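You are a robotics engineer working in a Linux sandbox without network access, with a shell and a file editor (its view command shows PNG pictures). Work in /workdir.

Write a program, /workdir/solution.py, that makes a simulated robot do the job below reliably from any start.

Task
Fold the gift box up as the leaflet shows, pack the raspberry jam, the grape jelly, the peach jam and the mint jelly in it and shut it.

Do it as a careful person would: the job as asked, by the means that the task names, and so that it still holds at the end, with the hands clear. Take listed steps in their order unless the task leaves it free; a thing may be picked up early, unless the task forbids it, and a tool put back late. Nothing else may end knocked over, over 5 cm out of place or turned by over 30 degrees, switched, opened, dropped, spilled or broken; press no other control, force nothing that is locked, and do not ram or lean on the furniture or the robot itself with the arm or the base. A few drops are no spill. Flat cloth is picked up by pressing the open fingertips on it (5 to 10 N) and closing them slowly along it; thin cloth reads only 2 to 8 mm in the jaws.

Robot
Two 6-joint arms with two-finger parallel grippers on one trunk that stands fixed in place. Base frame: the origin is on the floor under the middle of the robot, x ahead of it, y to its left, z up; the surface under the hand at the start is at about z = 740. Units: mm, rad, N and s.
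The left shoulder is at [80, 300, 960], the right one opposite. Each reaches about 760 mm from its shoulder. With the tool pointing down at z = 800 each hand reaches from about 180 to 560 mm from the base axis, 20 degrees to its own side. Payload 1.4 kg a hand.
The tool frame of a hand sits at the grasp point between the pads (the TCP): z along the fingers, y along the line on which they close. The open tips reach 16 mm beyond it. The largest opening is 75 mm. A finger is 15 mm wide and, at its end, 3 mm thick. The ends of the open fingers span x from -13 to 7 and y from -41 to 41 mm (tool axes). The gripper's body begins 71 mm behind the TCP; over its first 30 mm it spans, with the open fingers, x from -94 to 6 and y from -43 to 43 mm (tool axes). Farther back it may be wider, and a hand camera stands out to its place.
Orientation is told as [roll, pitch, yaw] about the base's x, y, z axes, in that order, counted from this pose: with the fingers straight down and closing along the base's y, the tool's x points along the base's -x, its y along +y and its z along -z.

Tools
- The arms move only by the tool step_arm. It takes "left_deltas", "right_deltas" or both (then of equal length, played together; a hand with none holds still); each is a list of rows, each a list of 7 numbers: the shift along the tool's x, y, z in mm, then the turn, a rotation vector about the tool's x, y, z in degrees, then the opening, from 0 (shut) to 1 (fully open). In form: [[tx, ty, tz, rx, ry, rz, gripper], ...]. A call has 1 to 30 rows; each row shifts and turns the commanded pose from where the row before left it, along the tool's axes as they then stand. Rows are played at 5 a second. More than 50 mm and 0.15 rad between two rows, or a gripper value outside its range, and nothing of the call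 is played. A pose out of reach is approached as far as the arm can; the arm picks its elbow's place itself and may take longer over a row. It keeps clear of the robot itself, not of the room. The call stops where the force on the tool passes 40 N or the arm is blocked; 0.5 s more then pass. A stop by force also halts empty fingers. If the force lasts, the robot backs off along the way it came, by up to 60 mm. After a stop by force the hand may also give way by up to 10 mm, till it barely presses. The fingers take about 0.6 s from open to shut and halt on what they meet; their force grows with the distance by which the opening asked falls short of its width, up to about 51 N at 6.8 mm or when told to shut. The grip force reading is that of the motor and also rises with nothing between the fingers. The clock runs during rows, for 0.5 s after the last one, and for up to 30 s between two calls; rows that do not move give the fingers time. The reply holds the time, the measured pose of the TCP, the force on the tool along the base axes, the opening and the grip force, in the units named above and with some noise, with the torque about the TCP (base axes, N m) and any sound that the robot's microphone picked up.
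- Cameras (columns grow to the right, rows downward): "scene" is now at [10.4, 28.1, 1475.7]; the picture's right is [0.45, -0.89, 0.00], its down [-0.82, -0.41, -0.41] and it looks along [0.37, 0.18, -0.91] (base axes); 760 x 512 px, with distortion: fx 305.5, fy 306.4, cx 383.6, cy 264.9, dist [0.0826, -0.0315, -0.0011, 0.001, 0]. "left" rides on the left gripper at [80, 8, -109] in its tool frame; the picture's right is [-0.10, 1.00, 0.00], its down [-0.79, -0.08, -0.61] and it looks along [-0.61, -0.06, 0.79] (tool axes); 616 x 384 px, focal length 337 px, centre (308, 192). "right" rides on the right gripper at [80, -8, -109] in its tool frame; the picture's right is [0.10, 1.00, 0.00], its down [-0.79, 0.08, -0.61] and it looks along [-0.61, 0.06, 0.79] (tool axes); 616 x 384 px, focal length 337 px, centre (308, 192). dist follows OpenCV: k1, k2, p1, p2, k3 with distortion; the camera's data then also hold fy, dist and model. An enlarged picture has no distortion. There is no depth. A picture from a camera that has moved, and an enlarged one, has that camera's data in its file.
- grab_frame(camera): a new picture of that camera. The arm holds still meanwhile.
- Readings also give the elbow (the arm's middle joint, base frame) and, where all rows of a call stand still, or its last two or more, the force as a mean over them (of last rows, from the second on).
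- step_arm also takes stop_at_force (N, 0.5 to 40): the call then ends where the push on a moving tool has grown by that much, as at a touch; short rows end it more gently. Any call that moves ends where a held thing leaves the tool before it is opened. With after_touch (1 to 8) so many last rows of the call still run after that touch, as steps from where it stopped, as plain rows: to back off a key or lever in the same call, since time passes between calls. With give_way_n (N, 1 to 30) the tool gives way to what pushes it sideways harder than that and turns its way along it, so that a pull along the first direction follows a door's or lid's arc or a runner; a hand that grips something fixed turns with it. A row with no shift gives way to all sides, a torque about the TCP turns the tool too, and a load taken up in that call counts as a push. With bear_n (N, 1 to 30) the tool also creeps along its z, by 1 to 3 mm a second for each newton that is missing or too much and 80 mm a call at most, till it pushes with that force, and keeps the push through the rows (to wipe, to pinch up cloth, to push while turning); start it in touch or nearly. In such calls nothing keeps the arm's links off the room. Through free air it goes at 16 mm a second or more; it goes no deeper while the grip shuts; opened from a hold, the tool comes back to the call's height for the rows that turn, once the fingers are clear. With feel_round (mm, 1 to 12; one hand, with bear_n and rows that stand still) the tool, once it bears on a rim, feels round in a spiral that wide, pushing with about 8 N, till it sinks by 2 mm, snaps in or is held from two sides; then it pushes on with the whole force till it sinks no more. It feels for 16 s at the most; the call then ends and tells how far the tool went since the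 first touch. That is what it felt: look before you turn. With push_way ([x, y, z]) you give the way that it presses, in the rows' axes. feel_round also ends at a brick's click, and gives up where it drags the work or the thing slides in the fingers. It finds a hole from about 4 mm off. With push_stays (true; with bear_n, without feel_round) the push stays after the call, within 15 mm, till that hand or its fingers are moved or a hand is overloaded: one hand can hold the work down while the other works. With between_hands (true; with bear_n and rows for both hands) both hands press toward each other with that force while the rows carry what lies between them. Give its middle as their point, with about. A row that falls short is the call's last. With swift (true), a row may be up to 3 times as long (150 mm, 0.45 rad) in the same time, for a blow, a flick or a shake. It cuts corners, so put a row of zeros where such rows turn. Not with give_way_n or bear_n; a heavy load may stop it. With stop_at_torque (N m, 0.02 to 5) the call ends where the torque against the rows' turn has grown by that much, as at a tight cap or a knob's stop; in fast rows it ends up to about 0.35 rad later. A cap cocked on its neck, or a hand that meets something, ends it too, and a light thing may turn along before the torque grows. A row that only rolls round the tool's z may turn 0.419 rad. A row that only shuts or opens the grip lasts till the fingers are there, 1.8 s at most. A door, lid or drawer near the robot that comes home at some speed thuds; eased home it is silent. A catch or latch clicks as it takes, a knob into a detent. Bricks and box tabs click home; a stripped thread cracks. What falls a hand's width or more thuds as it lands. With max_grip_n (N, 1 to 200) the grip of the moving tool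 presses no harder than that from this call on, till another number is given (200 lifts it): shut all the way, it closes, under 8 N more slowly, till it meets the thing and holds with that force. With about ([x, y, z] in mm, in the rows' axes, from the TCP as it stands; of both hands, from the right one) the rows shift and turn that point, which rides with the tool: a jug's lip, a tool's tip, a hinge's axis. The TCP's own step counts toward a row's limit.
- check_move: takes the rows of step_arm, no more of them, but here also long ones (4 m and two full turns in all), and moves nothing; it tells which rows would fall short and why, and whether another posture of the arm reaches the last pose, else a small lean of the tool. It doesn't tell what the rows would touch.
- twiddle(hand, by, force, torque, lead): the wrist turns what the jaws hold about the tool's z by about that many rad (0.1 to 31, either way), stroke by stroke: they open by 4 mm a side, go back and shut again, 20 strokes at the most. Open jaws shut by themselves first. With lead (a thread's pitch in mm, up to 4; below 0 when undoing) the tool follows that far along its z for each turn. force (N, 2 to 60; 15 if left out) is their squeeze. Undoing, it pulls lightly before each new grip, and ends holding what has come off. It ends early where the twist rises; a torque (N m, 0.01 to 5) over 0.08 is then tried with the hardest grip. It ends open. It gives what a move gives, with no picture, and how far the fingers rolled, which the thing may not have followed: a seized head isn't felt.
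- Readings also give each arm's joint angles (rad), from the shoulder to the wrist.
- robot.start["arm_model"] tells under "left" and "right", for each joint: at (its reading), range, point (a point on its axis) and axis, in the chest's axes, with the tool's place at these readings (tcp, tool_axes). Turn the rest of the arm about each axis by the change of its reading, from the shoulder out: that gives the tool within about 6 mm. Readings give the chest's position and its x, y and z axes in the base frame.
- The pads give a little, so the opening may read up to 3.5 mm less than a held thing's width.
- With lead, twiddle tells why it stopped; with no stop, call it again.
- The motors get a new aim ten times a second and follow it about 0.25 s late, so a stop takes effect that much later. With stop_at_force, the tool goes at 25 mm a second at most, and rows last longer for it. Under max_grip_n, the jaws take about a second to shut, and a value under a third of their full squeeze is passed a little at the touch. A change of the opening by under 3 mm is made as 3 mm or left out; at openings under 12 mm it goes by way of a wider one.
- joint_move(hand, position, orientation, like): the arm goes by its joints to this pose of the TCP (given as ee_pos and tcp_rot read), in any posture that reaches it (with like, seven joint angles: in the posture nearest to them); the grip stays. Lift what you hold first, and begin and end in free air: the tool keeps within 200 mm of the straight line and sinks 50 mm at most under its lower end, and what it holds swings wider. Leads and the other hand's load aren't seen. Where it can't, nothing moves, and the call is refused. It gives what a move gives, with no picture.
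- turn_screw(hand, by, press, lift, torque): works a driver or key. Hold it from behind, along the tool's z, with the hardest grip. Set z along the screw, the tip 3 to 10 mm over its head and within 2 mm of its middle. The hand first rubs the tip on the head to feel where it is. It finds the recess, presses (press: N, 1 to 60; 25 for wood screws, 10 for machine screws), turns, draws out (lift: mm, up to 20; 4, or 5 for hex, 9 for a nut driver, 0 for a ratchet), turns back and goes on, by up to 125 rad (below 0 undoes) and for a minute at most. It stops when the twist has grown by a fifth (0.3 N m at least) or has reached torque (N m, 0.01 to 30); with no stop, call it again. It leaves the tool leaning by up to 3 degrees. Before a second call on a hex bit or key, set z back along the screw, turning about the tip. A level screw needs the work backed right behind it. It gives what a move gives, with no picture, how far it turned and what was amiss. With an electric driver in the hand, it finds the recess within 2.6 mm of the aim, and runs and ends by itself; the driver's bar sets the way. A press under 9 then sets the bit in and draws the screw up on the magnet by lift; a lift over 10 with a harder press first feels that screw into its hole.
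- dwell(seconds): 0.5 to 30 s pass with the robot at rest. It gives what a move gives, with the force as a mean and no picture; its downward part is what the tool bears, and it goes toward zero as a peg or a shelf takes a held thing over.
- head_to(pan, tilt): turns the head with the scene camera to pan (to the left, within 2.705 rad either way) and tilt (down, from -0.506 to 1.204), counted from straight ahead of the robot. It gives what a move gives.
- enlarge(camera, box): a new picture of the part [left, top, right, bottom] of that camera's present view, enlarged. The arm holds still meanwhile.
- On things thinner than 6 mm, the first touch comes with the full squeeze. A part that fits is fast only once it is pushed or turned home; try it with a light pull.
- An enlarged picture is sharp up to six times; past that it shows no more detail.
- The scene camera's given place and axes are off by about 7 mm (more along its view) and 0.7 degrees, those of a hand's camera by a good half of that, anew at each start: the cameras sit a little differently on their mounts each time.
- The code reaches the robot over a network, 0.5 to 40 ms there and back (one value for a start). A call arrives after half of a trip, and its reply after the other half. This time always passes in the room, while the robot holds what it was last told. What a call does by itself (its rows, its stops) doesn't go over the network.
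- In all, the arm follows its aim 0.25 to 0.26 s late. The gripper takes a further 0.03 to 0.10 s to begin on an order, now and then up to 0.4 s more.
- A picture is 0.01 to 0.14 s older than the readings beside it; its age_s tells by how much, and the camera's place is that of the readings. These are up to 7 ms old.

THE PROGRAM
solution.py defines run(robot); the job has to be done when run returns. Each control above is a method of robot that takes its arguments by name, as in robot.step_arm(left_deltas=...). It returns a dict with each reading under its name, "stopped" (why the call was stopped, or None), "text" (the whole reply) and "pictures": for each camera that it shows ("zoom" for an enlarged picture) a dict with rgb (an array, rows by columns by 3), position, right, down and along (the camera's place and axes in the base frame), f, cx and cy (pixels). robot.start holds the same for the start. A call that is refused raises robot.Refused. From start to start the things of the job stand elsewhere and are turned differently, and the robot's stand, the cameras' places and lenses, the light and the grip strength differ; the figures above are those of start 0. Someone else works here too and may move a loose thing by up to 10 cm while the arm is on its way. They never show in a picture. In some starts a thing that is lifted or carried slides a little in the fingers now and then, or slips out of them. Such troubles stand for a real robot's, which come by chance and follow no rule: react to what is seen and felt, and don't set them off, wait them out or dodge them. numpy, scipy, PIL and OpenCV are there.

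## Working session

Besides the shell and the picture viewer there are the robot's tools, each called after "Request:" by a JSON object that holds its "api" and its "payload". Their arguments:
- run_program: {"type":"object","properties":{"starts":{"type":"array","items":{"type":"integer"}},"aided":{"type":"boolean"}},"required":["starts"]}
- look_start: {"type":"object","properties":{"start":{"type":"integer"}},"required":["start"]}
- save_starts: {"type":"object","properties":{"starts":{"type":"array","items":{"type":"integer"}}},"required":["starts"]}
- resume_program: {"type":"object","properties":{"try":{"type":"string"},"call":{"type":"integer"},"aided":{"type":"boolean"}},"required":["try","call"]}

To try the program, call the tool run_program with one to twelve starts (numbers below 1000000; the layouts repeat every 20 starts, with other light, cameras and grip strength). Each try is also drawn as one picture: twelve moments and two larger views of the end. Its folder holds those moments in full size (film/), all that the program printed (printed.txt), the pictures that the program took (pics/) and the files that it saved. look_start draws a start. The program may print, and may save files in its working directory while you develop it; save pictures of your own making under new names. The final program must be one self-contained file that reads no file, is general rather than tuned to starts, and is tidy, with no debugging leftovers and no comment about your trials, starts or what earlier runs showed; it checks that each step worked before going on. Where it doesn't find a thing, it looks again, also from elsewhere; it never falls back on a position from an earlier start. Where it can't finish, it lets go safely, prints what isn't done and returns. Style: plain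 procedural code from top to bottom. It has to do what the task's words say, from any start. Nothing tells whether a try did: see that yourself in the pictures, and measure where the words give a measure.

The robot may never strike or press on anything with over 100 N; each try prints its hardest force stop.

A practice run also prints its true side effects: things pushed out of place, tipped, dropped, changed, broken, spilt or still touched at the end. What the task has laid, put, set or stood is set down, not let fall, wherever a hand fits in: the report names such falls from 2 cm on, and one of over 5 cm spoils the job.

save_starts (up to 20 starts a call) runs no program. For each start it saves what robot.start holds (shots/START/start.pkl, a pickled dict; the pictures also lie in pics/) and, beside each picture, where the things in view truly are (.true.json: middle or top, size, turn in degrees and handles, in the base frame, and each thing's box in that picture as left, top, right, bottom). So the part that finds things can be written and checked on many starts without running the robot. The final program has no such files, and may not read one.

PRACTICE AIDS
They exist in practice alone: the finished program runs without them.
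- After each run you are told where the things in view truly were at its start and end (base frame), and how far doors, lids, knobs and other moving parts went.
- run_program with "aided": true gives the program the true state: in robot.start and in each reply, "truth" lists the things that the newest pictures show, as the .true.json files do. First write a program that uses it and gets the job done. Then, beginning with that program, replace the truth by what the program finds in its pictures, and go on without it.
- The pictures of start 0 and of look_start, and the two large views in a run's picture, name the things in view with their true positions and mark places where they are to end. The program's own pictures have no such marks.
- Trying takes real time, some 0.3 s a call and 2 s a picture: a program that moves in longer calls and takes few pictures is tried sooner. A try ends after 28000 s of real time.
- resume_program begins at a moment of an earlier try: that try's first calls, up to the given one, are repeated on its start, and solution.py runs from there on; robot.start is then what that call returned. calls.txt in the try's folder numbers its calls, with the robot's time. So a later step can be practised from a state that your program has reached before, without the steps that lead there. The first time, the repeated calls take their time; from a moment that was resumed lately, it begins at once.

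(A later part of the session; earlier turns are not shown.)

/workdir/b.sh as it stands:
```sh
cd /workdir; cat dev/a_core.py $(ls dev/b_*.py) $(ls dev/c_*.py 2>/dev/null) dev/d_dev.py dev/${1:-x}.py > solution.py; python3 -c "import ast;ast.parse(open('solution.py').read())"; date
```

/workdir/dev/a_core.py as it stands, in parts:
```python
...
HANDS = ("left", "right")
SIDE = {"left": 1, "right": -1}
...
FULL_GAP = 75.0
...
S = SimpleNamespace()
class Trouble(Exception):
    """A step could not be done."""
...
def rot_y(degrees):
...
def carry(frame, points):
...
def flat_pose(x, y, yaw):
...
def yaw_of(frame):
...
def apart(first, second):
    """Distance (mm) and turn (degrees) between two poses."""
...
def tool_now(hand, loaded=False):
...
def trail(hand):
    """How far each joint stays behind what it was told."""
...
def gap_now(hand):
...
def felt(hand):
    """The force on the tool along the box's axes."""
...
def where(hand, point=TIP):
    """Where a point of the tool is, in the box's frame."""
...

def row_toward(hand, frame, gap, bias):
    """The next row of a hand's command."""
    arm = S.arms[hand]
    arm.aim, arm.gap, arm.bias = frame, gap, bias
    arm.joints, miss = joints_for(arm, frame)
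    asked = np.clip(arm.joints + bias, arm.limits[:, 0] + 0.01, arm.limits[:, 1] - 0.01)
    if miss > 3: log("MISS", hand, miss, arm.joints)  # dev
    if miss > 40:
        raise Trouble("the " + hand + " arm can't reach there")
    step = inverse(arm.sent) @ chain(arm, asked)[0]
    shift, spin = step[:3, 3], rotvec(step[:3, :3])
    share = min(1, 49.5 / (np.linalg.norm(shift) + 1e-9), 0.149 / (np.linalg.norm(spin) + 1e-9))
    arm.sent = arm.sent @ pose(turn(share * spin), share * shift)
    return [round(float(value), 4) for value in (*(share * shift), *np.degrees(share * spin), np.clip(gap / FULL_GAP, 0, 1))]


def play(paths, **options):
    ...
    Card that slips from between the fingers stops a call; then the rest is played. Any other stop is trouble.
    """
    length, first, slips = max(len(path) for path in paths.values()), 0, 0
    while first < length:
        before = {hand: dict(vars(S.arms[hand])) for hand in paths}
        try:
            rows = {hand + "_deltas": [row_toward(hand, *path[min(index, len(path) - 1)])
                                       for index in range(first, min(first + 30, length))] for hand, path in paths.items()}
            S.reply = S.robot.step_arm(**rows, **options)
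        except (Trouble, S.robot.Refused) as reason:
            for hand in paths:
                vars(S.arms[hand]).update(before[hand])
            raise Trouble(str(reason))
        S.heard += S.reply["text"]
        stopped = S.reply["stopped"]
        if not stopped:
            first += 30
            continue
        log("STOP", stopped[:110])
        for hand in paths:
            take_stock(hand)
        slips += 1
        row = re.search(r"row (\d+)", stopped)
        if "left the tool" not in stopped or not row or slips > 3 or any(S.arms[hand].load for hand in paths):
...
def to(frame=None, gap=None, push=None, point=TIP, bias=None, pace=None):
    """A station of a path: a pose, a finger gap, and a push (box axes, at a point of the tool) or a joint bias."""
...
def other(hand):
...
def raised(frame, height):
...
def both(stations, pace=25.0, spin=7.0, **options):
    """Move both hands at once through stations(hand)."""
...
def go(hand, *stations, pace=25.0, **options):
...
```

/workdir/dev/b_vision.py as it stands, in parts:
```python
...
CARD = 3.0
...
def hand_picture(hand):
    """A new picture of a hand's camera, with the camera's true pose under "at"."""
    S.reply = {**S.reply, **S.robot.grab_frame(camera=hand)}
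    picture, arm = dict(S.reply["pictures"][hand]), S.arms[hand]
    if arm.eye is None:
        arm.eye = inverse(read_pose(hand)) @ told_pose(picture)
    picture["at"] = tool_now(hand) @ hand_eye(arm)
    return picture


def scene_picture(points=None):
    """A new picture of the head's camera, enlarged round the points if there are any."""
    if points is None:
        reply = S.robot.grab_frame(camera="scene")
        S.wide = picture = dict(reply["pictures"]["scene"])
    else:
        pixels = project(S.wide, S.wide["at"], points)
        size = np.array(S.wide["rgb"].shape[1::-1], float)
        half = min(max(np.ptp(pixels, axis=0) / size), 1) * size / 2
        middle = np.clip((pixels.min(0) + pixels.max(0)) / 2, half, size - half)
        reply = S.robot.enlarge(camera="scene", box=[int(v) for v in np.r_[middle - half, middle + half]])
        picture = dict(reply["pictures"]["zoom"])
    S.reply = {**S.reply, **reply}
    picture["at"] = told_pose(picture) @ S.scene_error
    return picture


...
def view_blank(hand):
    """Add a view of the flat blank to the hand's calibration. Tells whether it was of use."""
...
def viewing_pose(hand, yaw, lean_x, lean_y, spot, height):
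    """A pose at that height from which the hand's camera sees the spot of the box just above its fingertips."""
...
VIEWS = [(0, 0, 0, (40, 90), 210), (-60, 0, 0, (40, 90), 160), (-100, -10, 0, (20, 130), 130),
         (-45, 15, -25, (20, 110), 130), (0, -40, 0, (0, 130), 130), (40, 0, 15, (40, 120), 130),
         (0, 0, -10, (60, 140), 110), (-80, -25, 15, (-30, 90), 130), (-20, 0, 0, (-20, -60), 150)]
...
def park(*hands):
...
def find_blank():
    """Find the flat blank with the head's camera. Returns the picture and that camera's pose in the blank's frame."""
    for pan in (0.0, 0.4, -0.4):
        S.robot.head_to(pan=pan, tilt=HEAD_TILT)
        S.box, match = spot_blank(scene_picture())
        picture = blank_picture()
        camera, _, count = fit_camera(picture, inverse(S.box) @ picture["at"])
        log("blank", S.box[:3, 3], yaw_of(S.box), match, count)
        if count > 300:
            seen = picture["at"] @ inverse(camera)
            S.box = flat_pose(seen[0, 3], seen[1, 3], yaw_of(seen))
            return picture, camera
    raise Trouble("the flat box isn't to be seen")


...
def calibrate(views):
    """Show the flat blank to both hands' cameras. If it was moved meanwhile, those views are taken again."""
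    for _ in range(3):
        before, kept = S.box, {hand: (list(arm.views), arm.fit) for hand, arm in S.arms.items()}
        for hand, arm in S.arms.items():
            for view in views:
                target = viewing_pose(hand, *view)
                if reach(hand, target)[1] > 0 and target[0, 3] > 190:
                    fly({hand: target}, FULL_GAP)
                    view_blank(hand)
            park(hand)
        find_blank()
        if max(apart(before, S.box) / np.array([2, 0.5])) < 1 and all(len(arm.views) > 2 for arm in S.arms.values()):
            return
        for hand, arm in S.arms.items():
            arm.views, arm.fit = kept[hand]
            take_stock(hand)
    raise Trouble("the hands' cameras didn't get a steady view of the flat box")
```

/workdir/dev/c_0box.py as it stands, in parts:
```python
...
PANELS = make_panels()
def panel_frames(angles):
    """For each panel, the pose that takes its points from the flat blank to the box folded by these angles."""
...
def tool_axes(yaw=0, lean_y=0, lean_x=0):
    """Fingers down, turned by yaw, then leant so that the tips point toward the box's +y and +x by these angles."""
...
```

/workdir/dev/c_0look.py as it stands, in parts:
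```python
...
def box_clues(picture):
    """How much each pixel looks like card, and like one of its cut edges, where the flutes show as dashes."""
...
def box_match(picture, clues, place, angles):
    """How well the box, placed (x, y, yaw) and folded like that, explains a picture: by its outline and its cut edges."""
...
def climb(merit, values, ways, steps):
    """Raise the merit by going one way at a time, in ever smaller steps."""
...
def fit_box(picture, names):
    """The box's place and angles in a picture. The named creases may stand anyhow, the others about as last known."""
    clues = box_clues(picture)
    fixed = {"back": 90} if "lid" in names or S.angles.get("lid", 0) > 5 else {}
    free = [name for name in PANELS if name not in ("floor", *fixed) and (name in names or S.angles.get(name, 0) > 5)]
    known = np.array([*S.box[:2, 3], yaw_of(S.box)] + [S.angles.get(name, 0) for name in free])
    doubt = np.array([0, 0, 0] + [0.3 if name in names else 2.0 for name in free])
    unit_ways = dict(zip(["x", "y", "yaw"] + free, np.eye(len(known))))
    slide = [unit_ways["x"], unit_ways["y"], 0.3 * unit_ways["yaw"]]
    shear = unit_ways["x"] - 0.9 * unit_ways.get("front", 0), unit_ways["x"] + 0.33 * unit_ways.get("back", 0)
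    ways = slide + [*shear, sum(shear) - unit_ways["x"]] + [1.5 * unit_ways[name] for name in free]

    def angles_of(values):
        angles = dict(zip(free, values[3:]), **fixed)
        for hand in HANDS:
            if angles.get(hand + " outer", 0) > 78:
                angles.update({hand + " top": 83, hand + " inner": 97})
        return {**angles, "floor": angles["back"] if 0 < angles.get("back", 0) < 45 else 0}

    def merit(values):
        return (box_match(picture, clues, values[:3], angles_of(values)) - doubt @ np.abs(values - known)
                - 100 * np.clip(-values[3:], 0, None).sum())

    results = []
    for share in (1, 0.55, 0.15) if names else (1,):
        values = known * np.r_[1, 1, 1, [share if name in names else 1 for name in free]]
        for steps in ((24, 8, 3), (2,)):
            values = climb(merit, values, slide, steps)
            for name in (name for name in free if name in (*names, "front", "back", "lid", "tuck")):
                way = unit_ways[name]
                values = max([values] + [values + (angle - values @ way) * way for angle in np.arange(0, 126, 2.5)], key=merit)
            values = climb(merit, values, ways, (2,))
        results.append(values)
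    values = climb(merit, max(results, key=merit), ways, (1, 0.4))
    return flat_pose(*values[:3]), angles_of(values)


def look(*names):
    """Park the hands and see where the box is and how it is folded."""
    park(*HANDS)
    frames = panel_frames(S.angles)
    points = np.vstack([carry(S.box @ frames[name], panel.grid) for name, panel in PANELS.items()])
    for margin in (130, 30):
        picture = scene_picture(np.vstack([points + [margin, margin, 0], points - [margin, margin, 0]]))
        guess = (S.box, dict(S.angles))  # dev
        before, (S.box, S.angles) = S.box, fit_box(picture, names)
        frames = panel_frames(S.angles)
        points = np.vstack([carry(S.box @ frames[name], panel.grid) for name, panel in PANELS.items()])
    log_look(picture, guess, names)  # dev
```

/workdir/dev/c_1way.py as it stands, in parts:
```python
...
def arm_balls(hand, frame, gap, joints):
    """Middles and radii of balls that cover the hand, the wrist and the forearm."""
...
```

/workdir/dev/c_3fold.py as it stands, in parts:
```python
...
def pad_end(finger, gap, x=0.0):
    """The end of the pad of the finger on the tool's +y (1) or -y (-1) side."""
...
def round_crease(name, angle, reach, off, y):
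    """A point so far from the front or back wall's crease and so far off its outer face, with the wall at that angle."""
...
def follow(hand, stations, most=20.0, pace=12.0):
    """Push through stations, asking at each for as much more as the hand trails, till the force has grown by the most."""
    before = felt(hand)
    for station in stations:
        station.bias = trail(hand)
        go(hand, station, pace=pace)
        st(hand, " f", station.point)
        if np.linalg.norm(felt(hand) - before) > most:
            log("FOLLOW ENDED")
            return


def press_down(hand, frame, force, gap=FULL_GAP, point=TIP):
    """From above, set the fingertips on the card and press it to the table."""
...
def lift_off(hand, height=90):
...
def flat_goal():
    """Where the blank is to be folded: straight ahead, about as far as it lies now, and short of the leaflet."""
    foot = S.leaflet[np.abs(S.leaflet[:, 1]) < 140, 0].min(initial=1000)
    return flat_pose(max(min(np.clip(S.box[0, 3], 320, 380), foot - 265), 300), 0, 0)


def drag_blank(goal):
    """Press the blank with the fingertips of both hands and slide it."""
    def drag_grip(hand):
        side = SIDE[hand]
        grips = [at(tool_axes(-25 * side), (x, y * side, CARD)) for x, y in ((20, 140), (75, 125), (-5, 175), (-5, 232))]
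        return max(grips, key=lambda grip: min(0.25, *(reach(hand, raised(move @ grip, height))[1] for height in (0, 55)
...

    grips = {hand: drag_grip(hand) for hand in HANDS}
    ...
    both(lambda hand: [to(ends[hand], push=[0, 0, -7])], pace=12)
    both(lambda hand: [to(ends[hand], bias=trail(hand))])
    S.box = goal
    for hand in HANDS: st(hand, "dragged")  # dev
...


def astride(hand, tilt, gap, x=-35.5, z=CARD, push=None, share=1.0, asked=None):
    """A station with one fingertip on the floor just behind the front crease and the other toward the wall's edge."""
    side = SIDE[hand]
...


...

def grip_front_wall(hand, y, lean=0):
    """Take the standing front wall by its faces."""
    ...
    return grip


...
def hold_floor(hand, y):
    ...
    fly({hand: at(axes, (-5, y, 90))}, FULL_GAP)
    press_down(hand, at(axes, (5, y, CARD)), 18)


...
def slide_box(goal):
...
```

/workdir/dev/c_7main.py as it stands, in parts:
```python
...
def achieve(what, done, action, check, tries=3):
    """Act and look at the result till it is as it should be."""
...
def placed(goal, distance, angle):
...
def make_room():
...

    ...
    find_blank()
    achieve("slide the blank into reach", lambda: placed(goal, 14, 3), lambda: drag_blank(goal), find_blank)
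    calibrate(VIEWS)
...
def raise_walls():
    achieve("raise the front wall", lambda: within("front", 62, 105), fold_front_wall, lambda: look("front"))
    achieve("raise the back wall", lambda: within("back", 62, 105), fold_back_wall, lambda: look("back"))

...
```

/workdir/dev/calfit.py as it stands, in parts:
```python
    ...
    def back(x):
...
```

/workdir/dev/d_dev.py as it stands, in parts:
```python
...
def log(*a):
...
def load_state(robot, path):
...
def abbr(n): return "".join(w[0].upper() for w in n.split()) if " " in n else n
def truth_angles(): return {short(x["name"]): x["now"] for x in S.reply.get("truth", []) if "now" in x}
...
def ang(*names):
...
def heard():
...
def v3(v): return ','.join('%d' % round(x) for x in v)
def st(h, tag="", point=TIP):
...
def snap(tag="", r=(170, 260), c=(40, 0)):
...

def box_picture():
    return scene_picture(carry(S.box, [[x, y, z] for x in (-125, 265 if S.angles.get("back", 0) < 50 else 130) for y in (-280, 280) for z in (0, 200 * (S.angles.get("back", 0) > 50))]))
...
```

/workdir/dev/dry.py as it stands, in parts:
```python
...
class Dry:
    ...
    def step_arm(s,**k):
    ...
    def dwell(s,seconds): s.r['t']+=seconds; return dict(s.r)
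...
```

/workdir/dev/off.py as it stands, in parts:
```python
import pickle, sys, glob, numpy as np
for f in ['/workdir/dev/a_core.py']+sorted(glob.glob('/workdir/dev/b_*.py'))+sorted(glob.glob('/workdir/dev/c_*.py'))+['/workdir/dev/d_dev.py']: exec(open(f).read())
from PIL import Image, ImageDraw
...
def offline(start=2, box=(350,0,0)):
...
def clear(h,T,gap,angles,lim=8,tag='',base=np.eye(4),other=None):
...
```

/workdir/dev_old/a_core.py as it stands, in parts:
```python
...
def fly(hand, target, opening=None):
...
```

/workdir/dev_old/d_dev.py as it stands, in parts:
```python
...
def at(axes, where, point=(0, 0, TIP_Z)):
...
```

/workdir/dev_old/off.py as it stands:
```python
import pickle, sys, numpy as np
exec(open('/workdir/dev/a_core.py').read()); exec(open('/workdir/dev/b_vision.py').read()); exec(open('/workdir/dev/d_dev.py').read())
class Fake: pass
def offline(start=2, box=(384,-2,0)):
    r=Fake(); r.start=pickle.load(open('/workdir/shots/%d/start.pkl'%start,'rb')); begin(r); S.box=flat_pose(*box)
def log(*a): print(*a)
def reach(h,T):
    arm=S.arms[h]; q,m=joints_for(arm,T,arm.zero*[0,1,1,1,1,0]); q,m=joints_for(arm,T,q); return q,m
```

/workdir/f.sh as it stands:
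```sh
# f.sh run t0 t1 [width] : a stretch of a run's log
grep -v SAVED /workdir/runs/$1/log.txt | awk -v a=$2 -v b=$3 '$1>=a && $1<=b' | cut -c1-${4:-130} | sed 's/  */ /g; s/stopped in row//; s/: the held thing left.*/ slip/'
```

```bash
cd /workdir && sh f.sh 045_start13 172 280 120; echo; sh f.sh 045_start2 126 190 120
```

```text
 172.0 blank [378. 6. 740.] -2.0 0.8 825
 172.0 TRUTH ([385.0, 2.0, 742.0], -91.0, 0) 
 172.0 offset [-5.4 7.5] -0.4
 172.0 ===== raise the front wall 0
 177.3 astride TRUTH ([385.0, 2.0, 742.0], -91.0, 0) 
 181.4 grip l -36,110,2 e 0,-2,1 F -1,0,15 g71 
 181.4 grip r -38,-107,1 e 2,-1,2 F -4,0,21 g69 
 183.0 tilt 8 l -38,110,2 e 1,-2,1 F -1,0,16 g68 front=11 
 183.0 tilt 8 r -38,-107,1 e 2,-1,2 F -5,0,20 g68 
 184.0 tilt 16 l -39,111,2 e 2,-3,1 F -3,1,18 g68 front=20 
 184.0 tilt 16 r -39,-108,1 e 3,0,2 F -5,0,20 g67 
 185.8 STOP  4 (right hand) slip
 186.5 tilt 28 l -43,111,3 e 3,-3,1 F -4,1,16 g63 front=9 
 186.5 tilt 28 r -44,-110,2 e 5,2,2 F -5,0,15 g61 
 187.7 tilt 38 l -46,113,5 e 6,-5,0 F -6,1,23 g62 
 187.7 tilt 38 r -46,-111,4 e 6,3,1 F -7,0,18 g61 
 195.1 grip l -50,108,-3 e 7,0,5 F -2,-1,33 g56 front=-0 
 195.1 grip r -28,-107,0 e -5,-1,3 F -8,1,26 g74 
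 196.8 tilt 8 l -49,108,2 e 12,0,2 F -6,-1,33 g52 front=9 
 196.8 tilt 8 r -29,-107,1 e -7,-1,2 F -5,1,26 g72 
 197.7 tilt 16 l -50,108,2 e 13,0,1 F -6,0,24 g52 front=0 
 197.7 tilt 16 r -30,-107,1 e -7,-1,3 F -4,1,25 g71 
 199.0 tilt 28 l -52,108,4 e 12,0,0 F -7,1,19 g48 
 199.0 tilt 28 r -30,-108,2 e -10,0,2 F -1,1,26 g66 
 200.2 tilt 38 l -52,109,6 e 12,-1,-1 F -10,1,15 g48 
 200.2 tilt 38 r -30,-108,2 e -9,0,2 F 1,1,25 g66 
 205.1 STOP  1 (right hand): the force on the tool passed its limit at 40 N (the readings are from after t
 205.1 TROUBLE  1 (right hand): the force on the tool passed its limit at 40 N (the readings are from afte
 206.8 MISS left 16.5 [ 0.5 1.1 1.1 1.5 1.1 -1.2]
 206.8 MISS left 33.7 [ 0.5 1.1 1. 1.5 1.1 -1.2]
 206.8 MISS left 54.0 [ 0.5 1.2 0.9 1.5 1.1 -1.2]
 218.8 LOOK [384.7 19. ] -1.4 0 missing ['front']
 218.8 ===== raise the front wall 1
 223.0 astride TRUTH ([390.0, 14.0, 742.0], -91.0, 0) front=6
 227.1 grip l -32,108,-1 e -1,0,4 F -4,-1,27 g73 
 227.1 grip r -37,-108,1 e 2,0,2 F -4,2,15 g70 
 228.7 tilt 8 l -33,108,1 e -3,0,2 F -4,-1,29 g73 front=17 
 228.7 tilt 8 r -38,-108,1 e 1,0,2 F -2,1,15 g68 
 229.7 tilt 16 l -35,109,1 e -1,-1,2 F -5,0,29 g72 front=26 
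 229.7 tilt 16 r -38,-108,1 e 1,0,2 F -4,1,16 g67 
 231.0 tilt 28 l -38,110,3 e 0,-2,1 F -4,1,29 g69 front=39 
 231.0 tilt 28 r -43,-110,3 e 4,2,1 F -4,-1,18 g64 
 232.1 tilt 38 l -38,110,4 e -1,-2,0 F -3,0,26 g67 front=50 
 232.1 tilt 38 r -43,-111,4 e 4,3,0 F -4,-1,20 g63 
 239.2 grip l -35,109,1 e -2,-1,2 F -4,0,26 g68 front=21 
 239.2 grip r -37,-108,1 e 2,0,2 F -5,1,17 g70 
 240.3 tilt 8 l -36,110,1 e 0,-2,2 F -5,0,27 g66 front=33 
 240.3 tilt 8 r -38,-108,1 e 1,0,2 F -2,0,14 g67 
 241.2 tilt 16 l -37,110,2 e 0,-2,1 F -4,1,23 g66 front=42 
 241.2 tilt 16 r -39,-108,1 e 2,0,2 F -3,1,16 g66 
 242.6 tilt 28 l -40,111,3 e 1,-3,0 F -5,1,22 g62 front=55 
 242.6 tilt 28 r -40,-110,2 e 0,2,2 F -2,0,20 g63 
 243.7 tilt 38 l -40,111,5 e 1,-3,0 F -5,1,20 g61 front=65 
 243.7 tilt 38 r -41,-110,3 e 1,2,1 F -3,-1,20 g62 
 249.4 30 r -61,-103,3 e 8,1,1 F -1,1,13 g30 
 258.4 press l 71,70,-2 e 4,0,5 F 1,4,29 g74 front=63 
 260.5 f r -70,-97,54 e 14,7,-2 F -4,-4,0 g30 back=9 LO=2 RO=2 
 261.4 f r -51,-95,52 e 8,5,1 F -5,-2,2 g31 front=80 
 262.3 f r -44,-96,51 e 14,6,1 F -9,-3,1 g31 back=7 front=92 
 263.1 f r -26,-95,48 e 8,5,0 F -6,-1,2 g31 back=9 front=115 
 264.1 f r -8,-90,43 e -1,0,0 F -4,-1,3 g31 back=5 front=136 LFE=-2 RFE=-2 
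 264.8 f r -11,-93,37 e 9,3,-1 F -9,-3,4 g31 back=1 front=138 LFE=-4 LO=0 RFE=-4 RO=0 
 265.5 f r -11,-93,35 e 10,3,-1 F -9,-2,6 g31 front=140 LFE=-6 RFE=-6 
 278.4 LOOK [380.7 18. ] -2.4 0 missing ['front']
 278.4 ===== raise the back wall 0

 126.4 blank [382. 2. 740.] 2.0 0.9 818
 126.4 TRUTH ([384.0, -2.0, 741.0], -88.0, 0) 
 126.4 offset [-0.2 6.5] -0.4
 126.4 ===== raise the front wall 0
 130.3 astride TRUTH ([384.0, -2.0, 741.0], -88.0, 0) 
 134.4 grip l -36,110,1 e 1,-2,2 F -2,0,26 g72 
 134.4 grip r -36,-110,1 e 1,2,2 F 0,1,23 g71 
 136.0 tilt 8 l -36,110,1 e 0,-2,2 F -5,-2,28 g71 front=10 
 136.0 tilt 8 r -35,-108,2 e -1,0,1 F -1,2,23 g70 
 137.0 tilt 16 l -38,111,2 e 2,-3,1 F -6,-1,27 g70 front=19 
 137.0 tilt 16 r -36,-110,1 e -1,2,2 F -2,2,24 g69 
 138.3 tilt 28 l -42,112,3 e 2,-4,1 F -3,1,25 g64 front=3 
 138.3 tilt 28 r -41,-112,2 e 1,4,2 F -2,0,22 g64 
 139.4 tilt 38 l -42,112,4 e 2,-4,0 F -2,0,24 g64 
 139.4 tilt 38 r -42,-113,4 e 2,5,1 F -3,0,21 g64 
 146.3 grip l -38,108,2 e 2,0,1 F -1,-2,23 g69 
 146.3 grip r -37,-107,2 e 2,-1,1 F -5,2,24 g70 
 147.9 tilt 8 l -40,110,2 e 4,-2,1 F -5,-1,23 g68 front=14 
 147.9 tilt 8 r -37,-108,2 e 1,0,2 F -4,1,21 g69 
 149.0 tilt 16 l -41,110,2 e 4,-2,1 F -3,0,22 g68 front=22 
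 149.0 tilt 16 r -38,-109,2 e 2,1,1 F -4,1,21 g69 
 150.3 tilt 28 l -45,111,3 e 5,-3,1 F -4,0,19 g63 front=33 
 150.3 tilt 28 r -43,-110,2 e 4,2,1 F -3,1,18 g64 
 151.4 tilt 38 l -45,111,5 e 6,-3,-1 F -5,0,20 g63 front=43 
 151.4 tilt 38 r -44,-111,4 e 5,3,0 F -4,0,17 g63 
 157.4 STOP  1 (right hand) slip
 159.8 30 r -60,-105,3 e 7,3,1 F -4,2,18 g30 front=63 
 167.6 press l 66,72,3 e 9,-2,0 F 2,4,29 g74 
 169.1 STOP  3 (right hand) slip
 170.7 f r -69,-95,53 e 12,5,-2 F -5,-3,1 g30 back=10 front=61 LO=2 RO=2 
 171.7 f r -51,-93,54 e 8,3,-1 F -6,-2,2 g30 front=76 
 172.6 f r -35,-95,52 e 5,5,0 F -5,-3,1 g30 front=81 
 173.3 f r -28,-95,48 e 10,5,0 F -6,-2,0 g30 back=6 front=90 
 174.0 f r -19,-96,43 e 9,6,0 F -7,-3,3 g30 back=2 front=97 
 174.8 f r -9,-94,36 e 6,4,0 F -6,-3,3 g30 back=0 front=101 RO=0 
 175.5 f r -3,-93,34 e 3,3,0 F -5,-3,1 g30 front=97 LO=0 
 189.0 LOOK [408.8 -3.6] 14.6 1 missing ['front']
 189.0 ===== raise the back wall 0
```

```bash
cd /workdir && sh f.sh 045_start13 278 380 130; cat > /tmp/t.py <<'EOF'
exec(open('/workdir/dev/off.py').read())
for x in (300,340,380):
  offline(2,(x,0,0))
  for h in HANDS:
    for tilt in (38,45,52,60):
        T=astride(h,tilt,20,-18).frame; q,e=reach(h,T); m,r=arm_balls(h,T,20,q)
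        print(x,h[0],tilt,'ease %.2f'%e,q.round(2),'maxX %.0f'%((m[:,0]+r).max()-x), 'z at maxX %.0f'%(m[(m[:,0]+r).argmax(),2]-740))
print(S.arms['left'].limits)
EOF
python3 /tmp/t.py | grep -v " r "
```

```text
 278.4 LOOK [380.7 18. ] -2.4 0 missing ['front']
 278.4 ===== raise the back wall 0
 287.9 grip l -40,51,12 e -4,-1,3 F 1,-2,-1 g2 front=80 LFE=-1 
 291.1 under r 206,-81,3 e 1,-1,1 F -2,-2,1 g0 LO=3 LT=2 
 300.0 press l 5,-7,-1 e 0,-3,4 F -3,-1,27 g75 front=82 RFE=-1 
 301.1 f r 203,-82,29 e 1,0,4 F -3,0,-1 g0 back=9 lid=5 
 302.0 f r 198,-81,57 e -2,1,3 F 3,1,-2 g0 back=17 lid=9 
 303.4 STOP  3 (left hand): the force on the tool passed its limit at 40 N (the readings are from after the 
 303.4 TROUBLE  3 (left hand): the force on the tool passed its limit at 40 N (the readings are from after the stop)
 317.1 LOOK [365.8 39.1] -1.4 9 missing ['back']
 317.1 ===== raise the back wall 1
 326.2 grip l -45,50,19 e 1,0,-3 F -1,0,0 g2 back=8 front=72 LO=-0 LT=0 lid=-0 
 329.4 under r 205,-81,6 e 2,-1,-2 F 0,-1,1 g0 LO=3 
 339.3 press l 7,-3,3 e -2,-7,0 F -2,2,26 g74 back=10 front=79 
 340.4 f r 201,-82,31 e 2,0,1 F -3,-2,0 g0 back=14 lid=2 
 341.3 f r 197,-79,58 e -1,-1,2 F 0,-2,-1 g0 back=21 lid=5 
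 342.4 f r 181,-79,88 e -3,5,5 F 2,-4,-4 g0 back=31 lid=8 
 343.6 f r 152,-73,127 e -2,1,-2 F 4,-4,-3 g0 back=49 
 344.7 f r 121,-72,147 e 1,0,-1 F 3,-4,-2 g0 back=62 
 345.6 f r 102,-70,156 e 0,-2,-1 F 3,-1,-3 g0 back=70 
 345.6 up TRUTH ([369.0, 44.0, 741.0], -89.0, 0) 
 353.9 press l 8,239,2 e 2,-5,1 F -2,0,26 g40 LO=-0 lid=2 
 355.0 f r 162,-74,114 e -1,2,1 F 3,1,-2 g0 
 356.1 f r 130,-71,143 e -3,1,-1 F 3,0,-1 g0 LO=3 lid=5 
 357.2 f r 90,-70,160 e 0,0,-1 F 3,-1,-1 g0 lid=7 
 358.5 f r 44,-62,167 e 1,2,0 F 1,-2,0 g0 
 359.6 f r 3,-49,158 e 0,-1,0 F 2,-1,-2 g0 LO=0 
 360.9 f r -29,-44,133 e -1,-1,-2 F -1,1,1 g0 
 362.0 f r -51,-45,108 e 3,0,-2 F 1,0,2 g0 
 362.9 f r -63,-43,90 e 0,-2,-2 F 2,0,2 g0 LBE=-2 lid=10 
 363.6 f r -64,-44,87 e 1,-1,0 F 0,0,2 g0 LBE=-3 
 363.6 over TRUTH ([369.0, 46.0, 742.0], -89.0, 0) 
 378.4 LOOK [363.9 51.1] 0.6 0 missing ['back']
 378.4 ===== slide the box into reach 0
300 l 38 ease 0.38 [ 0.6  0.9  1.6  1.1  1.1 -1.1] maxX 164 z at maxX 223
300 l 45 ease 0.21 [ 0.5  1.   1.4  1.3  1.  -1.1] maxX 189 z at maxX 203
300 l 52 ease 0.03 [ 0.5  1.2  1.2  1.5  1.  -1.2] maxX 213 z at maxX 180
300 l 60 ease -6.63 [ 0.5  1.3  1.   1.5  1.  -1.3] maxX 236 z at maxX 150
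340 l 38 ease 0.24 [ 0.5  1.   1.3  1.3  1.1 -1.1] maxX 166 z at maxX 222
340 l 45 ease 0.04 [ 0.5  1.2  1.1  1.5  1.1 -1.2] maxX 191 z at maxX 202
340 l 52 ease -6.06 [ 0.5  1.3  0.8  1.5  1.  -1.2] maxX 215 z at maxX 179
340 l 60 ease -16.80 [ 0.5  1.7  0.3  1.5  1.  -1.3] maxX 238 z at maxX 149
380 l 38 ease 0.06 [ 0.5  1.2  1.   1.5  1.1 -1.2] maxX 168 z at maxX 221
380 l 45 ease -7.43 [ 0.5  1.4  0.6  1.5  1.1 -1.2] maxX 193 z at maxX 201
380 l 52 ease -14.82 [ 0.4  1.8  0.3  1.5  1.1 -1.3] maxX 216 z at maxX 178
380 l 60 ease -15.80 [ 0.4  1.9  0.3  1.5  1.  -1.3] maxX 239 z at maxX 148
[[-2.6  3. ]
 [-1.5  2.1]
 [ 0.   3.1]
 [-1.5  1.5]
 [ 0.   3.1]
 [-2.1  2.1]]
```

```bash
cd /workdir && python3 - <<'EOF'
s=open('dev/c_0look.py').read()
s=s.replace('''    for share in (1, 0.55, 0.15) if names else (1,):
        values = known * np.r_[1, 1, 1, [share if name in names else 1 for name in free]]
''','''    for seed in (None, 50, 12)[:3 if names else 1]:
        values = np.where([seed is not None and name in names for name in unit_ways], seed or 0, known)
''')
s=s[:s.index('def look(')]+'''def box_points(angles=None):
    """Points all over the box, in the room's frame."""
    frames = panel_frames(S.angles if angles is None else angles)
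    return np.vstack([carry(S.box @ frames[name], panel.grid) for name, panel in PANELS.items()])


def look(*names):
    """Park the hands and see where the box is and how it is folded."""
    park(*HANDS)
    for _ in range(3):
        points = np.vstack([box_points(), box_points({**S.angles, **dict.fromkeys(names, 0)})])
        picture = scene_picture(np.vstack([points + [35, 35, 0], points - [35, 35, 0]]))
        guess = (S.box, dict(S.angles))  # dev
        before, (S.box, S.angles) = S.box, fit_box(picture, names)
        log_look(picture, guess, names)  # dev
        if apart(before, S.box)[0] < 25:
            return
'''
open('dev/c_0look.py','w').write(s)
s=open('dev/c_1way.py').read()
s=s.replace('''        frames = panel_frames(S.angles)
        points += [carry(S.box @ frames[name], panel.grid) for name, panel in PANELS.items()]
''','''        points.append(box_points())
''')
open('dev/c_1way.py','w').write(s)
s=open('dev/d_dev.py').read()
s=s[:s.index('def box_picture')]+'''def log_look(picture, guess, names):
    A = truth_angles(); b = [x for x in S.reply.get("truth", []) if x["name"] == "gift box"]
    box = flat_pose(*b[0]["centre"][:2], (b[0]["yaw"] + 180) % 180 - 90) if b else S.box
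    pickle.dump(dict(picture=picture, guess=guess, names=names, box=box, angles=dict(S.angles), seen=A), open("look_%04d.pkl" % S.robot.n, "wb"))
    log("LOOK", v3([*S.box[:2, 3], yaw_of(S.box)]), "true", v3([*box[:2, 3], yaw_of(box)]), " ".join("%s=%.0f%s" % (abbr(k), v, "(%.0f)" % A[k] if k in A else "") for k, v in S.angles.items()
        if k in names or v and k in ("floor", "front", "back", "lid", "tuck") or k in A and abs(A[k] - v) > 8))
'''
open('dev/d_dev.py','w').write(s)
EOF
python3 dev/looktest.py runs/045_start13/look{00,01,02}*.pkl | cut -c1-215
cat > /tmp/t.py <<'EOF'
exec(open('/workdir/dev/off.py').read())
def ast(hand,tilt,gap,x,lean,y):
    side=SIDE[hand]; return at(rot_y(tilt) @ tool_axes(-90 * side, -lean * side), (x, y * side, 3), pad_end(side, gap, 6))
for x in (300,340,380):
  offline(2,(x,0,0))
  for lean in (10,25,40):
    print(x,lean,[ '%.2f'%reach('left',ast('left',t,20,-18,lean,108))[1] for t in (0,20,38,45,52,60)], reach('left',ast('left',52,20,-18,lean,108))[0].round(2))
EOF
python3 /tmp/t.py
```

```text
art13/look00_180 0.6s d -0.5 -0.6 0.0 front=5
art13/look01_228 0.7s d 0.4 -0.6 -0.3 front=82
art13/look02_254 1.1s d 4.9 0.4 -0.2 front=91 back=-2
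300 10 ['0.24', '0.57', '0.38', '0.21', '0.03', '-6.63'] [ 0.5  1.2  1.2  1.5  1.  -1.2]
300 25 ['0.05', '0.40', '0.55', '0.37', '0.19', '-1.09'] [ 0.4  1.1  1.4  1.4  0.8 -1.2]
300 40 ['-0.10', '0.24', '0.59', '0.53', '0.35', '0.13'] [ 0.3  1.   1.6  1.2  0.7 -1.2]
340 10 ['0.38', '0.69', '0.24', '0.04', '-6.06', '-16.80'] [ 0.5  1.3  0.8  1.5  1.  -1.2]
340 25 ['0.20', '0.58', '0.40', '0.21', '-0.13', '-8.91'] [ 0.4  1.2  1.1  1.5  0.8 -1.3]
340 40 ['0.06', '0.44', '0.56', '0.37', '0.17', '-1.89'] [ 0.3  1.1  1.4  1.4  0.7 -1.3]
380 10 ['0.54', '0.57', '0.06', '-7.43', '-14.82', '-15.80'] [ 0.4  1.8  0.3  1.5  1.1 -1.3]
380 25 ['0.36', '0.75', '0.24', '0.01', '-9.85', '-17.17'] [ 0.3  1.5  0.5  1.5  0.9 -1.3]
380 40 ['0.24', '0.64', '0.40', '0.19', '-1.09', '-14.02'] [ 0.3  1.3  1.   1.5  0.7 -1.3]
```

```bash
cd /workdir && cat > /tmp/t.py <<'EOF'
exec(open('/workdir/dev/off.py').read())
d=pickle.load(open('runs/045_start13/look02_254.pkl','rb')); p=d['picture']; c=box_clues(p); pl=np.array([*d['box'][:2,3],yaw_of(d['box'])]); print(d['guess'][1],d['guess'][0][:2,3],pl)
print(box_match(p,c,pl+[4.9,.4,-.2],dict(front=91,back=-2)),box_match(p,c,pl+[-1.2,0,-.2],dict(front=81,back=9,floor=9)))
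for b in (0,3,6,9,12,15): print(b,[int(box_match(p,c,pl+[x,0,-.2],dict(front=81,back=b,floor=b))/100) for x in (-4,-2,0,2,4)])
Image.fromarray(p['rgb']).save('/tmp/a.png')
EOF
python3 /tmp/t.py
```

```text
{'left inner': -0.0, 'right inner': -0.0, 'left top': 0.0, 'left front ear': -1.0, 'right top': 0.1, 'left outer': 0.0, 'right front ear': -1.0, 'right outer': 0.0, 'left back ear': 0.3, 'front': 80, 'right back ear': 0.0} [380.7  18. ] [365.8  39.1  -1.4]
77988.45315595469 78600.14242267048
0 [710, 732, 743, 744, 745]
3 [717, 739, 750, 751, 747]
6 [725, 748, 759, 761, 754]
9 [742, 780, 777, 742, 717]
12 [750, 755, 742, 720, 701]
15 [735, 734, 722, 703, 682]
```

```bash
cd /workdir && python3 - <<'EOF'
s=open('dev/c_0look.py').read()
old=s[s.index('    shear = unit_ways'):s.index('    def angles_of')]
s=s.replace(old,'''    x, front, back = (unit_ways.get(name, np.zeros(len(known))) for name in ("x", "front", "back"))
    together = [x - 0.9 * front, x + 0.33 * back, x - 0.9 * front + 0.33 * back, back - 0.7 * front - 0.5 * x]
    ways = slide + together + [1.5 * unit_ways[name] for name in free]

''')
s=s.replace("np.arange(0, 126, 2.5)], key=merit)\n            values = climb(merit, values, ways, (2,))","np.arange(0, 126, 2.5)], key=merit)\n            values = climb(merit, values, ways, (2, 1))")
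s=s.replace("ways, (1, 0.4))","ways, (0.4,))").replace("for name in (name for name in free if name in (*names, \"front\", \"back\", \"lid\", \"tuck\")):","for name in (name for name in (*names, \"front\", \"back\", \"lid\", \"tuck\") if name in free):")
open('dev/c_0look.py','w').write(s)
EOF
python3 dev/looktest.py runs/045_start13/look{00,01,02,03,04,05,18,19}*.pkl | cut -c1-115
```

```text
art13/look00_180 1.1s d -0.6 -0.6 0.0 front=5
art13/look01_228 1.1s d 0.5 -0.6 -0.3 front=81
art13/look02_254 1.6s d -0.9 -0.1 -0.2 front=80 back=9 floor=9
art13/look03_297 1.5s d 0.3 -0.4 -0.3 front=79 back=79
art13/look04_307 0.4s d 0.2 -0.5 0.4 front=78 back=78
art13/look05_350 2.0s d -0.0 -0.6 0.2 front=71 back=66 RFE=86(85) RBE=82
art13/look18_739 2.5s d 1.0 -1.0 0.0 front=88 back=90 tuck=70 LFE=89(89) LBE=84 LW=94(93) LO=90(90) LT=83(79) LI=97
art13/look19_774 3.1s d 0.1 -1.4 -0.1 front=88 lid=26 tuck=67 LFE=91(89) LBE=84 LW=92(93) LO=90(90) LT=83(79) LI=97
```

```bash
cd /workdir && python3 - <<'EOF'
import re
def sub(f,old,new,cnt=1):
    s=open(f).read(); assert old in s,(f,old[:60]); open(f,'w').write(s.replace(old,new))
def block(f,a,b,new):
    s=open(f).read(); i=s.index(a); j=s.index(b,i) if b else len(s); open(f,'w').write(s[:i]+new+s[j:])
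open('dev/ed.py','w').write('''def sub(f,old,new):
    f='/workdir/dev/'+f; s=open(f).read(); assert old in s,(f,old[:60]); open(f,'w').write(s.replace(old,new))
def block(f,a,b,new):
    f='/workdir/dev/'+f; s=open(f).read(); i=s.index(a); j=s.index(b,i) if b else len(s); open(f,'w').write(s[:i]+new+s[j:])
''')
exec(open('dev/ed.py').read())
sub('a_core.py','''def row_toward(''','''def note(reply):
    """Keep the newest readings, and all that was said and heard."""
    S.reply = {**S.reply, **reply}
    S.heard += reply["text"]
    return reply


def wait(seconds):
    note(S.robot.dwell(seconds=seconds))


def row_toward(''')
sub('a_core.py','S.reply = S.robot.step_arm(**rows, **options)','stopped = note(S.robot.step_arm(**rows, **options))["stopped"]')
sub('a_core.py','''        S.heard += S.reply["text"]
        stopped = S.reply["stopped"]
''','')
sub('b_vision.py','''    S.reply = {**S.reply, **S.robot.grab_frame(camera=hand)}
    picture, arm = dict(S.reply["pictures"][hand]), S.arms[hand]''','''    picture, arm = dict(note(S.robot.grab_frame(camera=hand))["pictures"][hand]), S.arms[hand]''')
sub('b_vision.py','''        reply = S.robot.grab_frame(camera="scene")
        S.wide = picture = dict(reply["pictures"]["scene"])''','''        S.wide = picture = dict(note(S.robot.grab_frame(camera="scene"))["pictures"]["scene"])''')
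sub('b_vision.py','''        reply = S.robot.enlarge(camera="scene", box=[int(v) for v in np.r_[middle - half, middle + half]])
        picture = dict(reply["pictures"]["zoom"])
    S.reply = {**S.reply, **reply}
''','''        corners = [int(value) for value in np.r_[middle - half, middle + half]]
        picture = dict(note(S.robot.enlarge(camera="scene", box=corners))["pictures"]["zoom"])
''')
sub('b_vision.py','''        log("blank", S.box[:3, 3], yaw_of(S.box), match, count)
''','')
sub('b_vision.py','''            return picture, camera
''','''            log("blank", S.box[:2, 3], yaw_of(S.box), match, count)
            return picture, camera
''')
sub('b_vision.py','''                target = viewing_pose(hand, *view)
                if reach(hand, target)[1] > 0 and target[0, 3] > 190:
                    fly({hand: target}, FULL_GAP)
                    view_blank(hand)
''','''                targets = [viewing_pose(hand, *view[:3], spot, view[4]) for spot in (view[3], (20, 190), (150, 130))]
                targets = [target for target in targets if reach(hand, target)[1] > 0 and target[0, 3] > 190]
                if targets:
                    fly({hand: targets[0]}, FULL_GAP)
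                    view_blank(hand)
''')
for f in ('c_3fold.py','c_5lid.py'):
    s=open('dev/'+f).read(); s=re.sub(r'S\.robot\.dwell\(seconds=(\d)\)',r'wait(\1)',s); open('dev/'+f,'w').write(s)
sub('c_3fold.py','np.clip(S.box[0, 3], 320, 380)','np.clip(S.box[0, 3], 325, 340)')
sub('c_3fold.py','''    both(lambda hand: [to(ends[hand], bias=trail(hand))])
''','''    for _ in range(3):
        both(lambda hand: [to(raised(ends[hand], tool_now(hand)[2, 3] - ends[hand][2, 3]), bias=trail(hand))])
        for hand in HANDS: st(hand, "drag+")  # dev
''')
block('c_3fold.py','def astride(','def grip_front_wall','''def astride(hand, tilt, gap, x=-36.0, z=CARD, force=0, share=1.0, asked=None, lean=10):
    """A station with one fingertip on the floor just behind the front crease and the other toward the wall's edge."""
    side = SIDE[hand]
    frame = at(rot_y(tilt) @ tool_axes(-90 * side, -lean * side), (x, 108 * side, z), pad_end(side, gap, 6))
    return to(frame, gap if asked is None else asked, [0, 0, -force], pad_end(side * share, gap, 6))


def gap_over_wall(angle, tilt, x):
    """The gap at which the outer finger of a hand astride the front wall holds it at that angle."""
    point = round_crease("front", angle, 64.7, 0, 0) - [x, 0, CARD]
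    return -point @ rot_y(tilt)[:, 0]


def prise_front_wall(steps):
    """Both hands pinch the front wall from its edge to the floor and tilt, which lifts the edge."""
    both(lambda hand: [astride(hand, -2, FULL_GAP, z=12), astride(hand, -2, FULL_GAP, z=8)], max_grip_n=200)
    both(lambda hand: [astride(hand, -2, FULL_GAP, z=0)], pace=4)
    both(lambda hand: [astride(hand, -2, FULL_GAP, force=18, share=0.4)])
    width = gap_over_wall(S.angles.get("front", 0), -2, -36)
    both(lambda hand: [astride(hand, -2, width, force=18, share=0.4, asked=0)], max_grip_n=12)
    held = {hand: gap_now(hand) for hand in HANDS}
    for hand in HANDS: st(hand, "grip", pad_end(SIDE[hand], held[hand], 6))  # dev
    if min(held.values()) < width - 8:
        raise Trouble("a finger missed the front wall's edge")
    for tilt, squeeze in steps:
        for hand in HANDS:
            S.arms[hand].gap = held[hand] - squeeze
        both(lambda hand: [astride(hand, tilt, held[hand] - squeeze + 3, -36 - 0.3 * (squeeze - 3), force=18,
                                   asked=held[hand] - squeeze)], 12, 4, max_grip_n=200)
        st("left", "tilt %d" % tilt, pad_end(1, gap_now("left"), 6))


def fold_front_wall():
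    """Prise the front wall up, take it astride hand over hand, and turn it well past upright, since it springs back."""
    def station(hand, angle, tilt):
        return astride(hand, tilt, gap_over_wall(angle, tilt, -31), -31, force=14, lean=10 + 0.45 * tilt)

    fly({hand: astride(hand, -2, FULL_GAP, z=60).frame for hand in HANDS}, FULL_GAP)
    snap("astride", (60, 60), (-60, 0))
    if S.angles.get("front", 0) < 4:
        prise_front_wall([(8, 3.2), (17, 3.2)])
        wait(1)
        both(lambda hand: [astride(hand, 10, gap_now(hand), force=14, asked=gap_now(hand) - 1),
                           astride(hand, 10, 70, force=14, asked=FULL_GAP), astride(hand, 10, FULL_GAP, z=10)], 12, 4)
    tilt = 0
    if S.angles.get("front", 0) < 45:
        tilt = 38
        prise_front_wall([(8, 3.2), (16, 3.2), (28, 6.3), (tilt, 6.3)])
    for hand, angle, end_tilt in (("right", 68, 15), ("left", 75, 0)):
        if tilt:
            go(hand, astride(hand, tilt, 65, -38, force=8, asked=FULL_GAP), astride(hand, tilt, FULL_GAP, z=8))
        go(hand, astride(hand, 0, FULL_GAP, z=8), astride(hand, 0, FULL_GAP, -31, force=14))
        go(hand, *[station(hand, angle * share, end_tilt * (2 * share - 1)) for share in (0.5, 0.75, 1)], max_grip_n=200)
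        st(hand, "deep", pad_end(SIDE[hand], gap_now(hand), 6))
    for angle, tilt in ((85, 8), (100, 16), (115, 28), (130, 40), (142, 50)):
        both(lambda hand: [station(hand, angle, tilt)], 12, 4)
        for hand in HANDS: st(hand, "over", pad_end(SIDE[hand], gap_now(hand), 6))  # dev
    wait(4)
    both(lambda hand: [station(hand, angle, tilt) for angle, tilt in ((125, 38), (100, 18), (70, 0))]
         + [astride(hand, 0, 45, -28, 10), astride(hand, 0, 45, -28, 90)], 20, 5)
    S.angles["front"] = 80


''')
sub('c_3fold.py','''        st(hand, " f", station.point)
''','''        st(hand, " f", station.point)
        if np.linalg.norm(felt(other(hand))) > 30: st(other(hand), " holder")  # dev
''')
sub('c_3fold.py','press_down(hand, at(axes, (5, y, CARD)), 18)','press_down(hand, at(axes, (10, y, CARD)), 14)')
sub('c_7main.py','lambda: placed(goal, 14, 3), lambda: drag_blank(goal), find_blank)','lambda: placed(goal, 18, 4.5), lambda: drag_blank(goal), find_blank, 4)')
sub('c_7main.py','''fold_front_wall, lambda: look("front"))
''','''fold_front_wall, lambda: look("front"), 4)
    goal = flat_goal()
    achieve("slide the blank straight", lambda: placed(goal, 18, 4), lambda: slide_box(goal), look)
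''')
EOF
cat > /tmp/t.py <<'EOF'
exec(open('/workdir/dev/off.py').read())
for x in (300,340,358):
  offline(2,(x,0,0))
  for ang_,tilt in ((37,0),(68,15),(75,0),(100,16),(130,40),(142,50)):
    g=gap_over_wall(ang_,tilt,-31); s=astride('left',tilt,g,-31,lean=10+0.45*tilt)
    clear('left',s.frame,g,{'front':ang_},12,'x%d %d/%d g%.1f'%(x,ang_,tilt,g))
for st_ in range(20):
    T={x['name']:x for x in json.load(open('/workdir/shots/%d/pics/000_scene.true.json'%st_))['things']}; b=T['gift box']
    offline(st_,(*b['centre'][:2],(b['yaw']+180)%180-90))
    print(st_,[sum(any(reach(h,t)[1]>0 and t[0,3]>190 for t in [viewing_pose(h,*v[:3],sp,v[4]) for sp in (v[3],(20,190),(150,130))]) for v in VIEWS[:5]) for h in HANDS],end='; ')
EOF
python3 /tmp/t.py | cut -c1-700
```

```text
x300 37/0 g63.1 l j2 0.68 q2 2.37 w [ 232.   97. 1007.] | f+/table 3, f+/floor 0@z16, f+/front 10@z16, f-/table 3, f-/front 0@z-16, f-/LFE 6@z-20
x300 68/15 g49.9 l j2 0.85 q2 2.21 w [ 296.  111. 1009.] | f+/table 2, f+/floor -1@z16, f+/front 9@z16, f-/front 0@z-24, f-/LFE 1@z-32
x300 75/0 g28.7 l j2 0.74 q2 2.32 w [ 249.   97. 1007.] | f+/table 3, f+/floor 0@z16, f+/front 9@z16, f-/table 3, f-/front 0@z-38, f-/LFE 2@z-44
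x300 100/16 g17.9 l j2 0.92 q2 2.14 w [ 316.  112. 1004.] | f+/table 2, f+/floor -1@z16, f+/front 9@z16, f+/LFE 12@z-12, f-/table 8, f-/floor 8@z16, f-/front 0@z-32, f-/LFE 0@z-44
x300 130/40 g8.6 l j3 0.58 q2 1.78 w [414. 136. 957.] | f+/table 1, f+/floor -1@z16, f+/front 6@z16, f+/LFE 6@z-28, f+/LO 11@z2, f-/table 9, f-/floor 6@z16, f-/front -0@z14, f-/LFE 0@z-10
x300 142/50 g4.8 l j3 0.37 q2 1.62 w [448. 147. 924.] | f+/table 1, f+/floor -1@z14, f+/front 2@z-26, f+/LFE 2@z-38, f+/LO 8@z-2, f-/table 7, f-/floor 4@z16, f-/front -1@z6, f-/LFE -1@z-10, body/LBE 11, body/LO 11
x340 37/0 g63.1 l j2 0.81 q2 2.24 w [ 272.   96. 1007.] | f+/table 3, f+/floor 0@z16, f+/front 10@z16, f-/table 3, f-/front 0@z-16, f-/LFE 6@z-20
x340 68/15 g49.9 l j3 0.95 q2 2.05 w [ 338.  110. 1009.] | f+/table 2, f+/floor -1@z16, f+/front 9@z16, f-/front 0@z-24, f-/LFE 1@z-32
x340 75/0 g28.7 l j2 0.87 q2 2.18 w [ 289.   95. 1008.] | f+/table 3, f+/floor 0@z16, f+/front 9@z16, f-/table 3, f-/front 0@z-38, f-/LFE 2@z-44
x340 100/16 g17.9 l j3 0.91 q2 1.97 w [ 358.  111. 1004.] | f+/table 2, f+/floor -1@z16, f+/front 9@z16, f+/LFE 12@z-12, f-/table 8, f-/floor 8@z16, f-/front 0@z-32, f-/LFE 0@z-44
x340 130/40 g8.6 l j3 0.42 q2 1.55 w [456. 136. 957.] | f+/table 1, f+/floor -1@z16, f+/front 6@z16, f+/LFE 6@z-28, f+/LO 11@z2, f-/table 9, f-/floor 6@z16, f-/front -0@z14, f-/LFE 0@z-10
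x340 142/50 g4.8 l j3 0.20 q2 1.36 w [490. 148. 923.] | f+/table 1, f+/floor -1@z14, f+/front 2@z-26, f+/LFE 2@z-38, f+/LO 8@z-2, f-/table 7, f-/floor 4@z16, f-/front -1@z6, f-/LFE -1@z-10, body/LBE 11, body/LO 11
x358 37/0 g63.1 l j2 0.87 q2 2.18 w [ 290.   95. 1008.] | f+/table 3, f+/floor 0@z16, f+/front 10@z16, f-/table 3, f-/front 0@z-16, f-/LFE 6@z-20
x358 68/15 g49.9 l j3 0.90 q2 1.97 w [ 356.  110. 1009.] | f+/table 2, f+/floor -1@z16, f+/front 9@z16, f-/front 0@z-24, f-/LFE 1@z-32
x358 75/0 g28.7 l j2 0.94 q2 2.12 w [ 307.   95. 1008.] | f+/table 3, f+/floor 0@z16, f+/front 9@z16, f-/table 3, f-/front 0@z-38, f-/LFE 2@z-44
x358 100/16 g17.9 l j3 0.86 q2 1.88 w [ 377.  111. 1005.] | f+/table 2, f+/floor -1@z16, f+/front 9@z16, f+/LFE 12@z-12, f-/table 8, f-/floor 8@z16, f-/front 0@z-32, f-/LFE 0@z-44
x358 130/40 g8.6 l j3 0.35 q2 1.44 w [475. 136. 957.] | f+/table 1, f+/floor -1@z16, f+/front 6@z16, f+/LFE 6@z-28, f+/LO 11@z2, f-/table 9, f-/floor 6@z16, f-/front -0@z14, f-/LFE 0@z-10
x358 142/50 g4.8 l j3 0.11 q2 1.22 w [509. 149. 923.] | f+/table 1, f+/floor -1@z14, f+/front 2@z-26, f+/LFE 2@z-38, f+/LO 8@z-2, f-/table 7, f-/floor 4@z16, f-/front -1@z6, f-/LFE -1@z-10, body/LBE 11, body/LO 11
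0 [5, 5]; 1 [5, 5]; 2 [5, 5]; 3 [5, 5]; 4 [5, 5]; 5 [5, 5]; 6 [5, 5]; 7 [5, 5]; 8 [5, 5]; 9 [5, 5]; 10 [5, 5]; 11 [5, 5]; 12 [5, 5]; 13 [5, 5]; 14 [5, 5]; 15 [5, 5]; 16 [4, 5]; 17 [5, 5]; 18 [5, 5]; 19 [5, 5]; 
```

```bash
cd /workdir && grep SAVED runs/045_start13/log.txt | awk '{print $3,$5}' | tr '\n' ';'; cat > dev/x.py <<'EOF'
def run(robot):
    load_state(robot, "045_start13/roll_the_right_side_wall0")
    S.angles.update(front=88, back=68); S.angles.update({"left back ear": 76, "right back ear": 90})
    hand = "right"; side = -1
    axes = tool_axes(-90 * side, 0)
    spot = at(axes, (0, 117 * side, 69.5))
    fly({hand: raised(spot, 50)}, 20)
    go(hand, raised(spot, 8), to(raised(spot, 0), pace=4))
    snap("on", (40, 40), (0, -120)); st(hand, "on")
    for force in (8, 14, 20, 26, 32):
        go(hand, to(spot, push=[0, 0, -force])); st(hand, "press %d" % force); log(ang("right top", "right inner"))
    lift_off(hand); snap("off", (40, 40), (0, -120))
EOF
sh b.sh
```

```text
stand_the_jars_aside0 73;slide_the_blank_into_reach0 88;slide_the_blank_into_reach1 98;cal 141;raise_the_front_wall0 180;raise_the_front_wall1 228;raise_the_back_wall0 254;raise_the_back_wall1 297;slide_the_box_into_reach0 307;turn_the_right_ears_in0 350;turn_the_left_ears_in0 391;roll_the_right_side_wall0 445;roll_the_right_side_wall1 480;roll_the_left_side_wall0 534;slide_the_box_into_reach0 546;set_the_back_wall_upright0 567;pack_the_raspberry_jam0 591;pack_the_grape_jelly0 615;pack_the_peach_jam0 638;pack_the_mint_jelly0 661;bend_the_left_wing0 688;bend_the_right_wing0 715;bend_the_tuck_flap0 739;shut_the_lid0 774;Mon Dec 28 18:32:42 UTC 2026
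```

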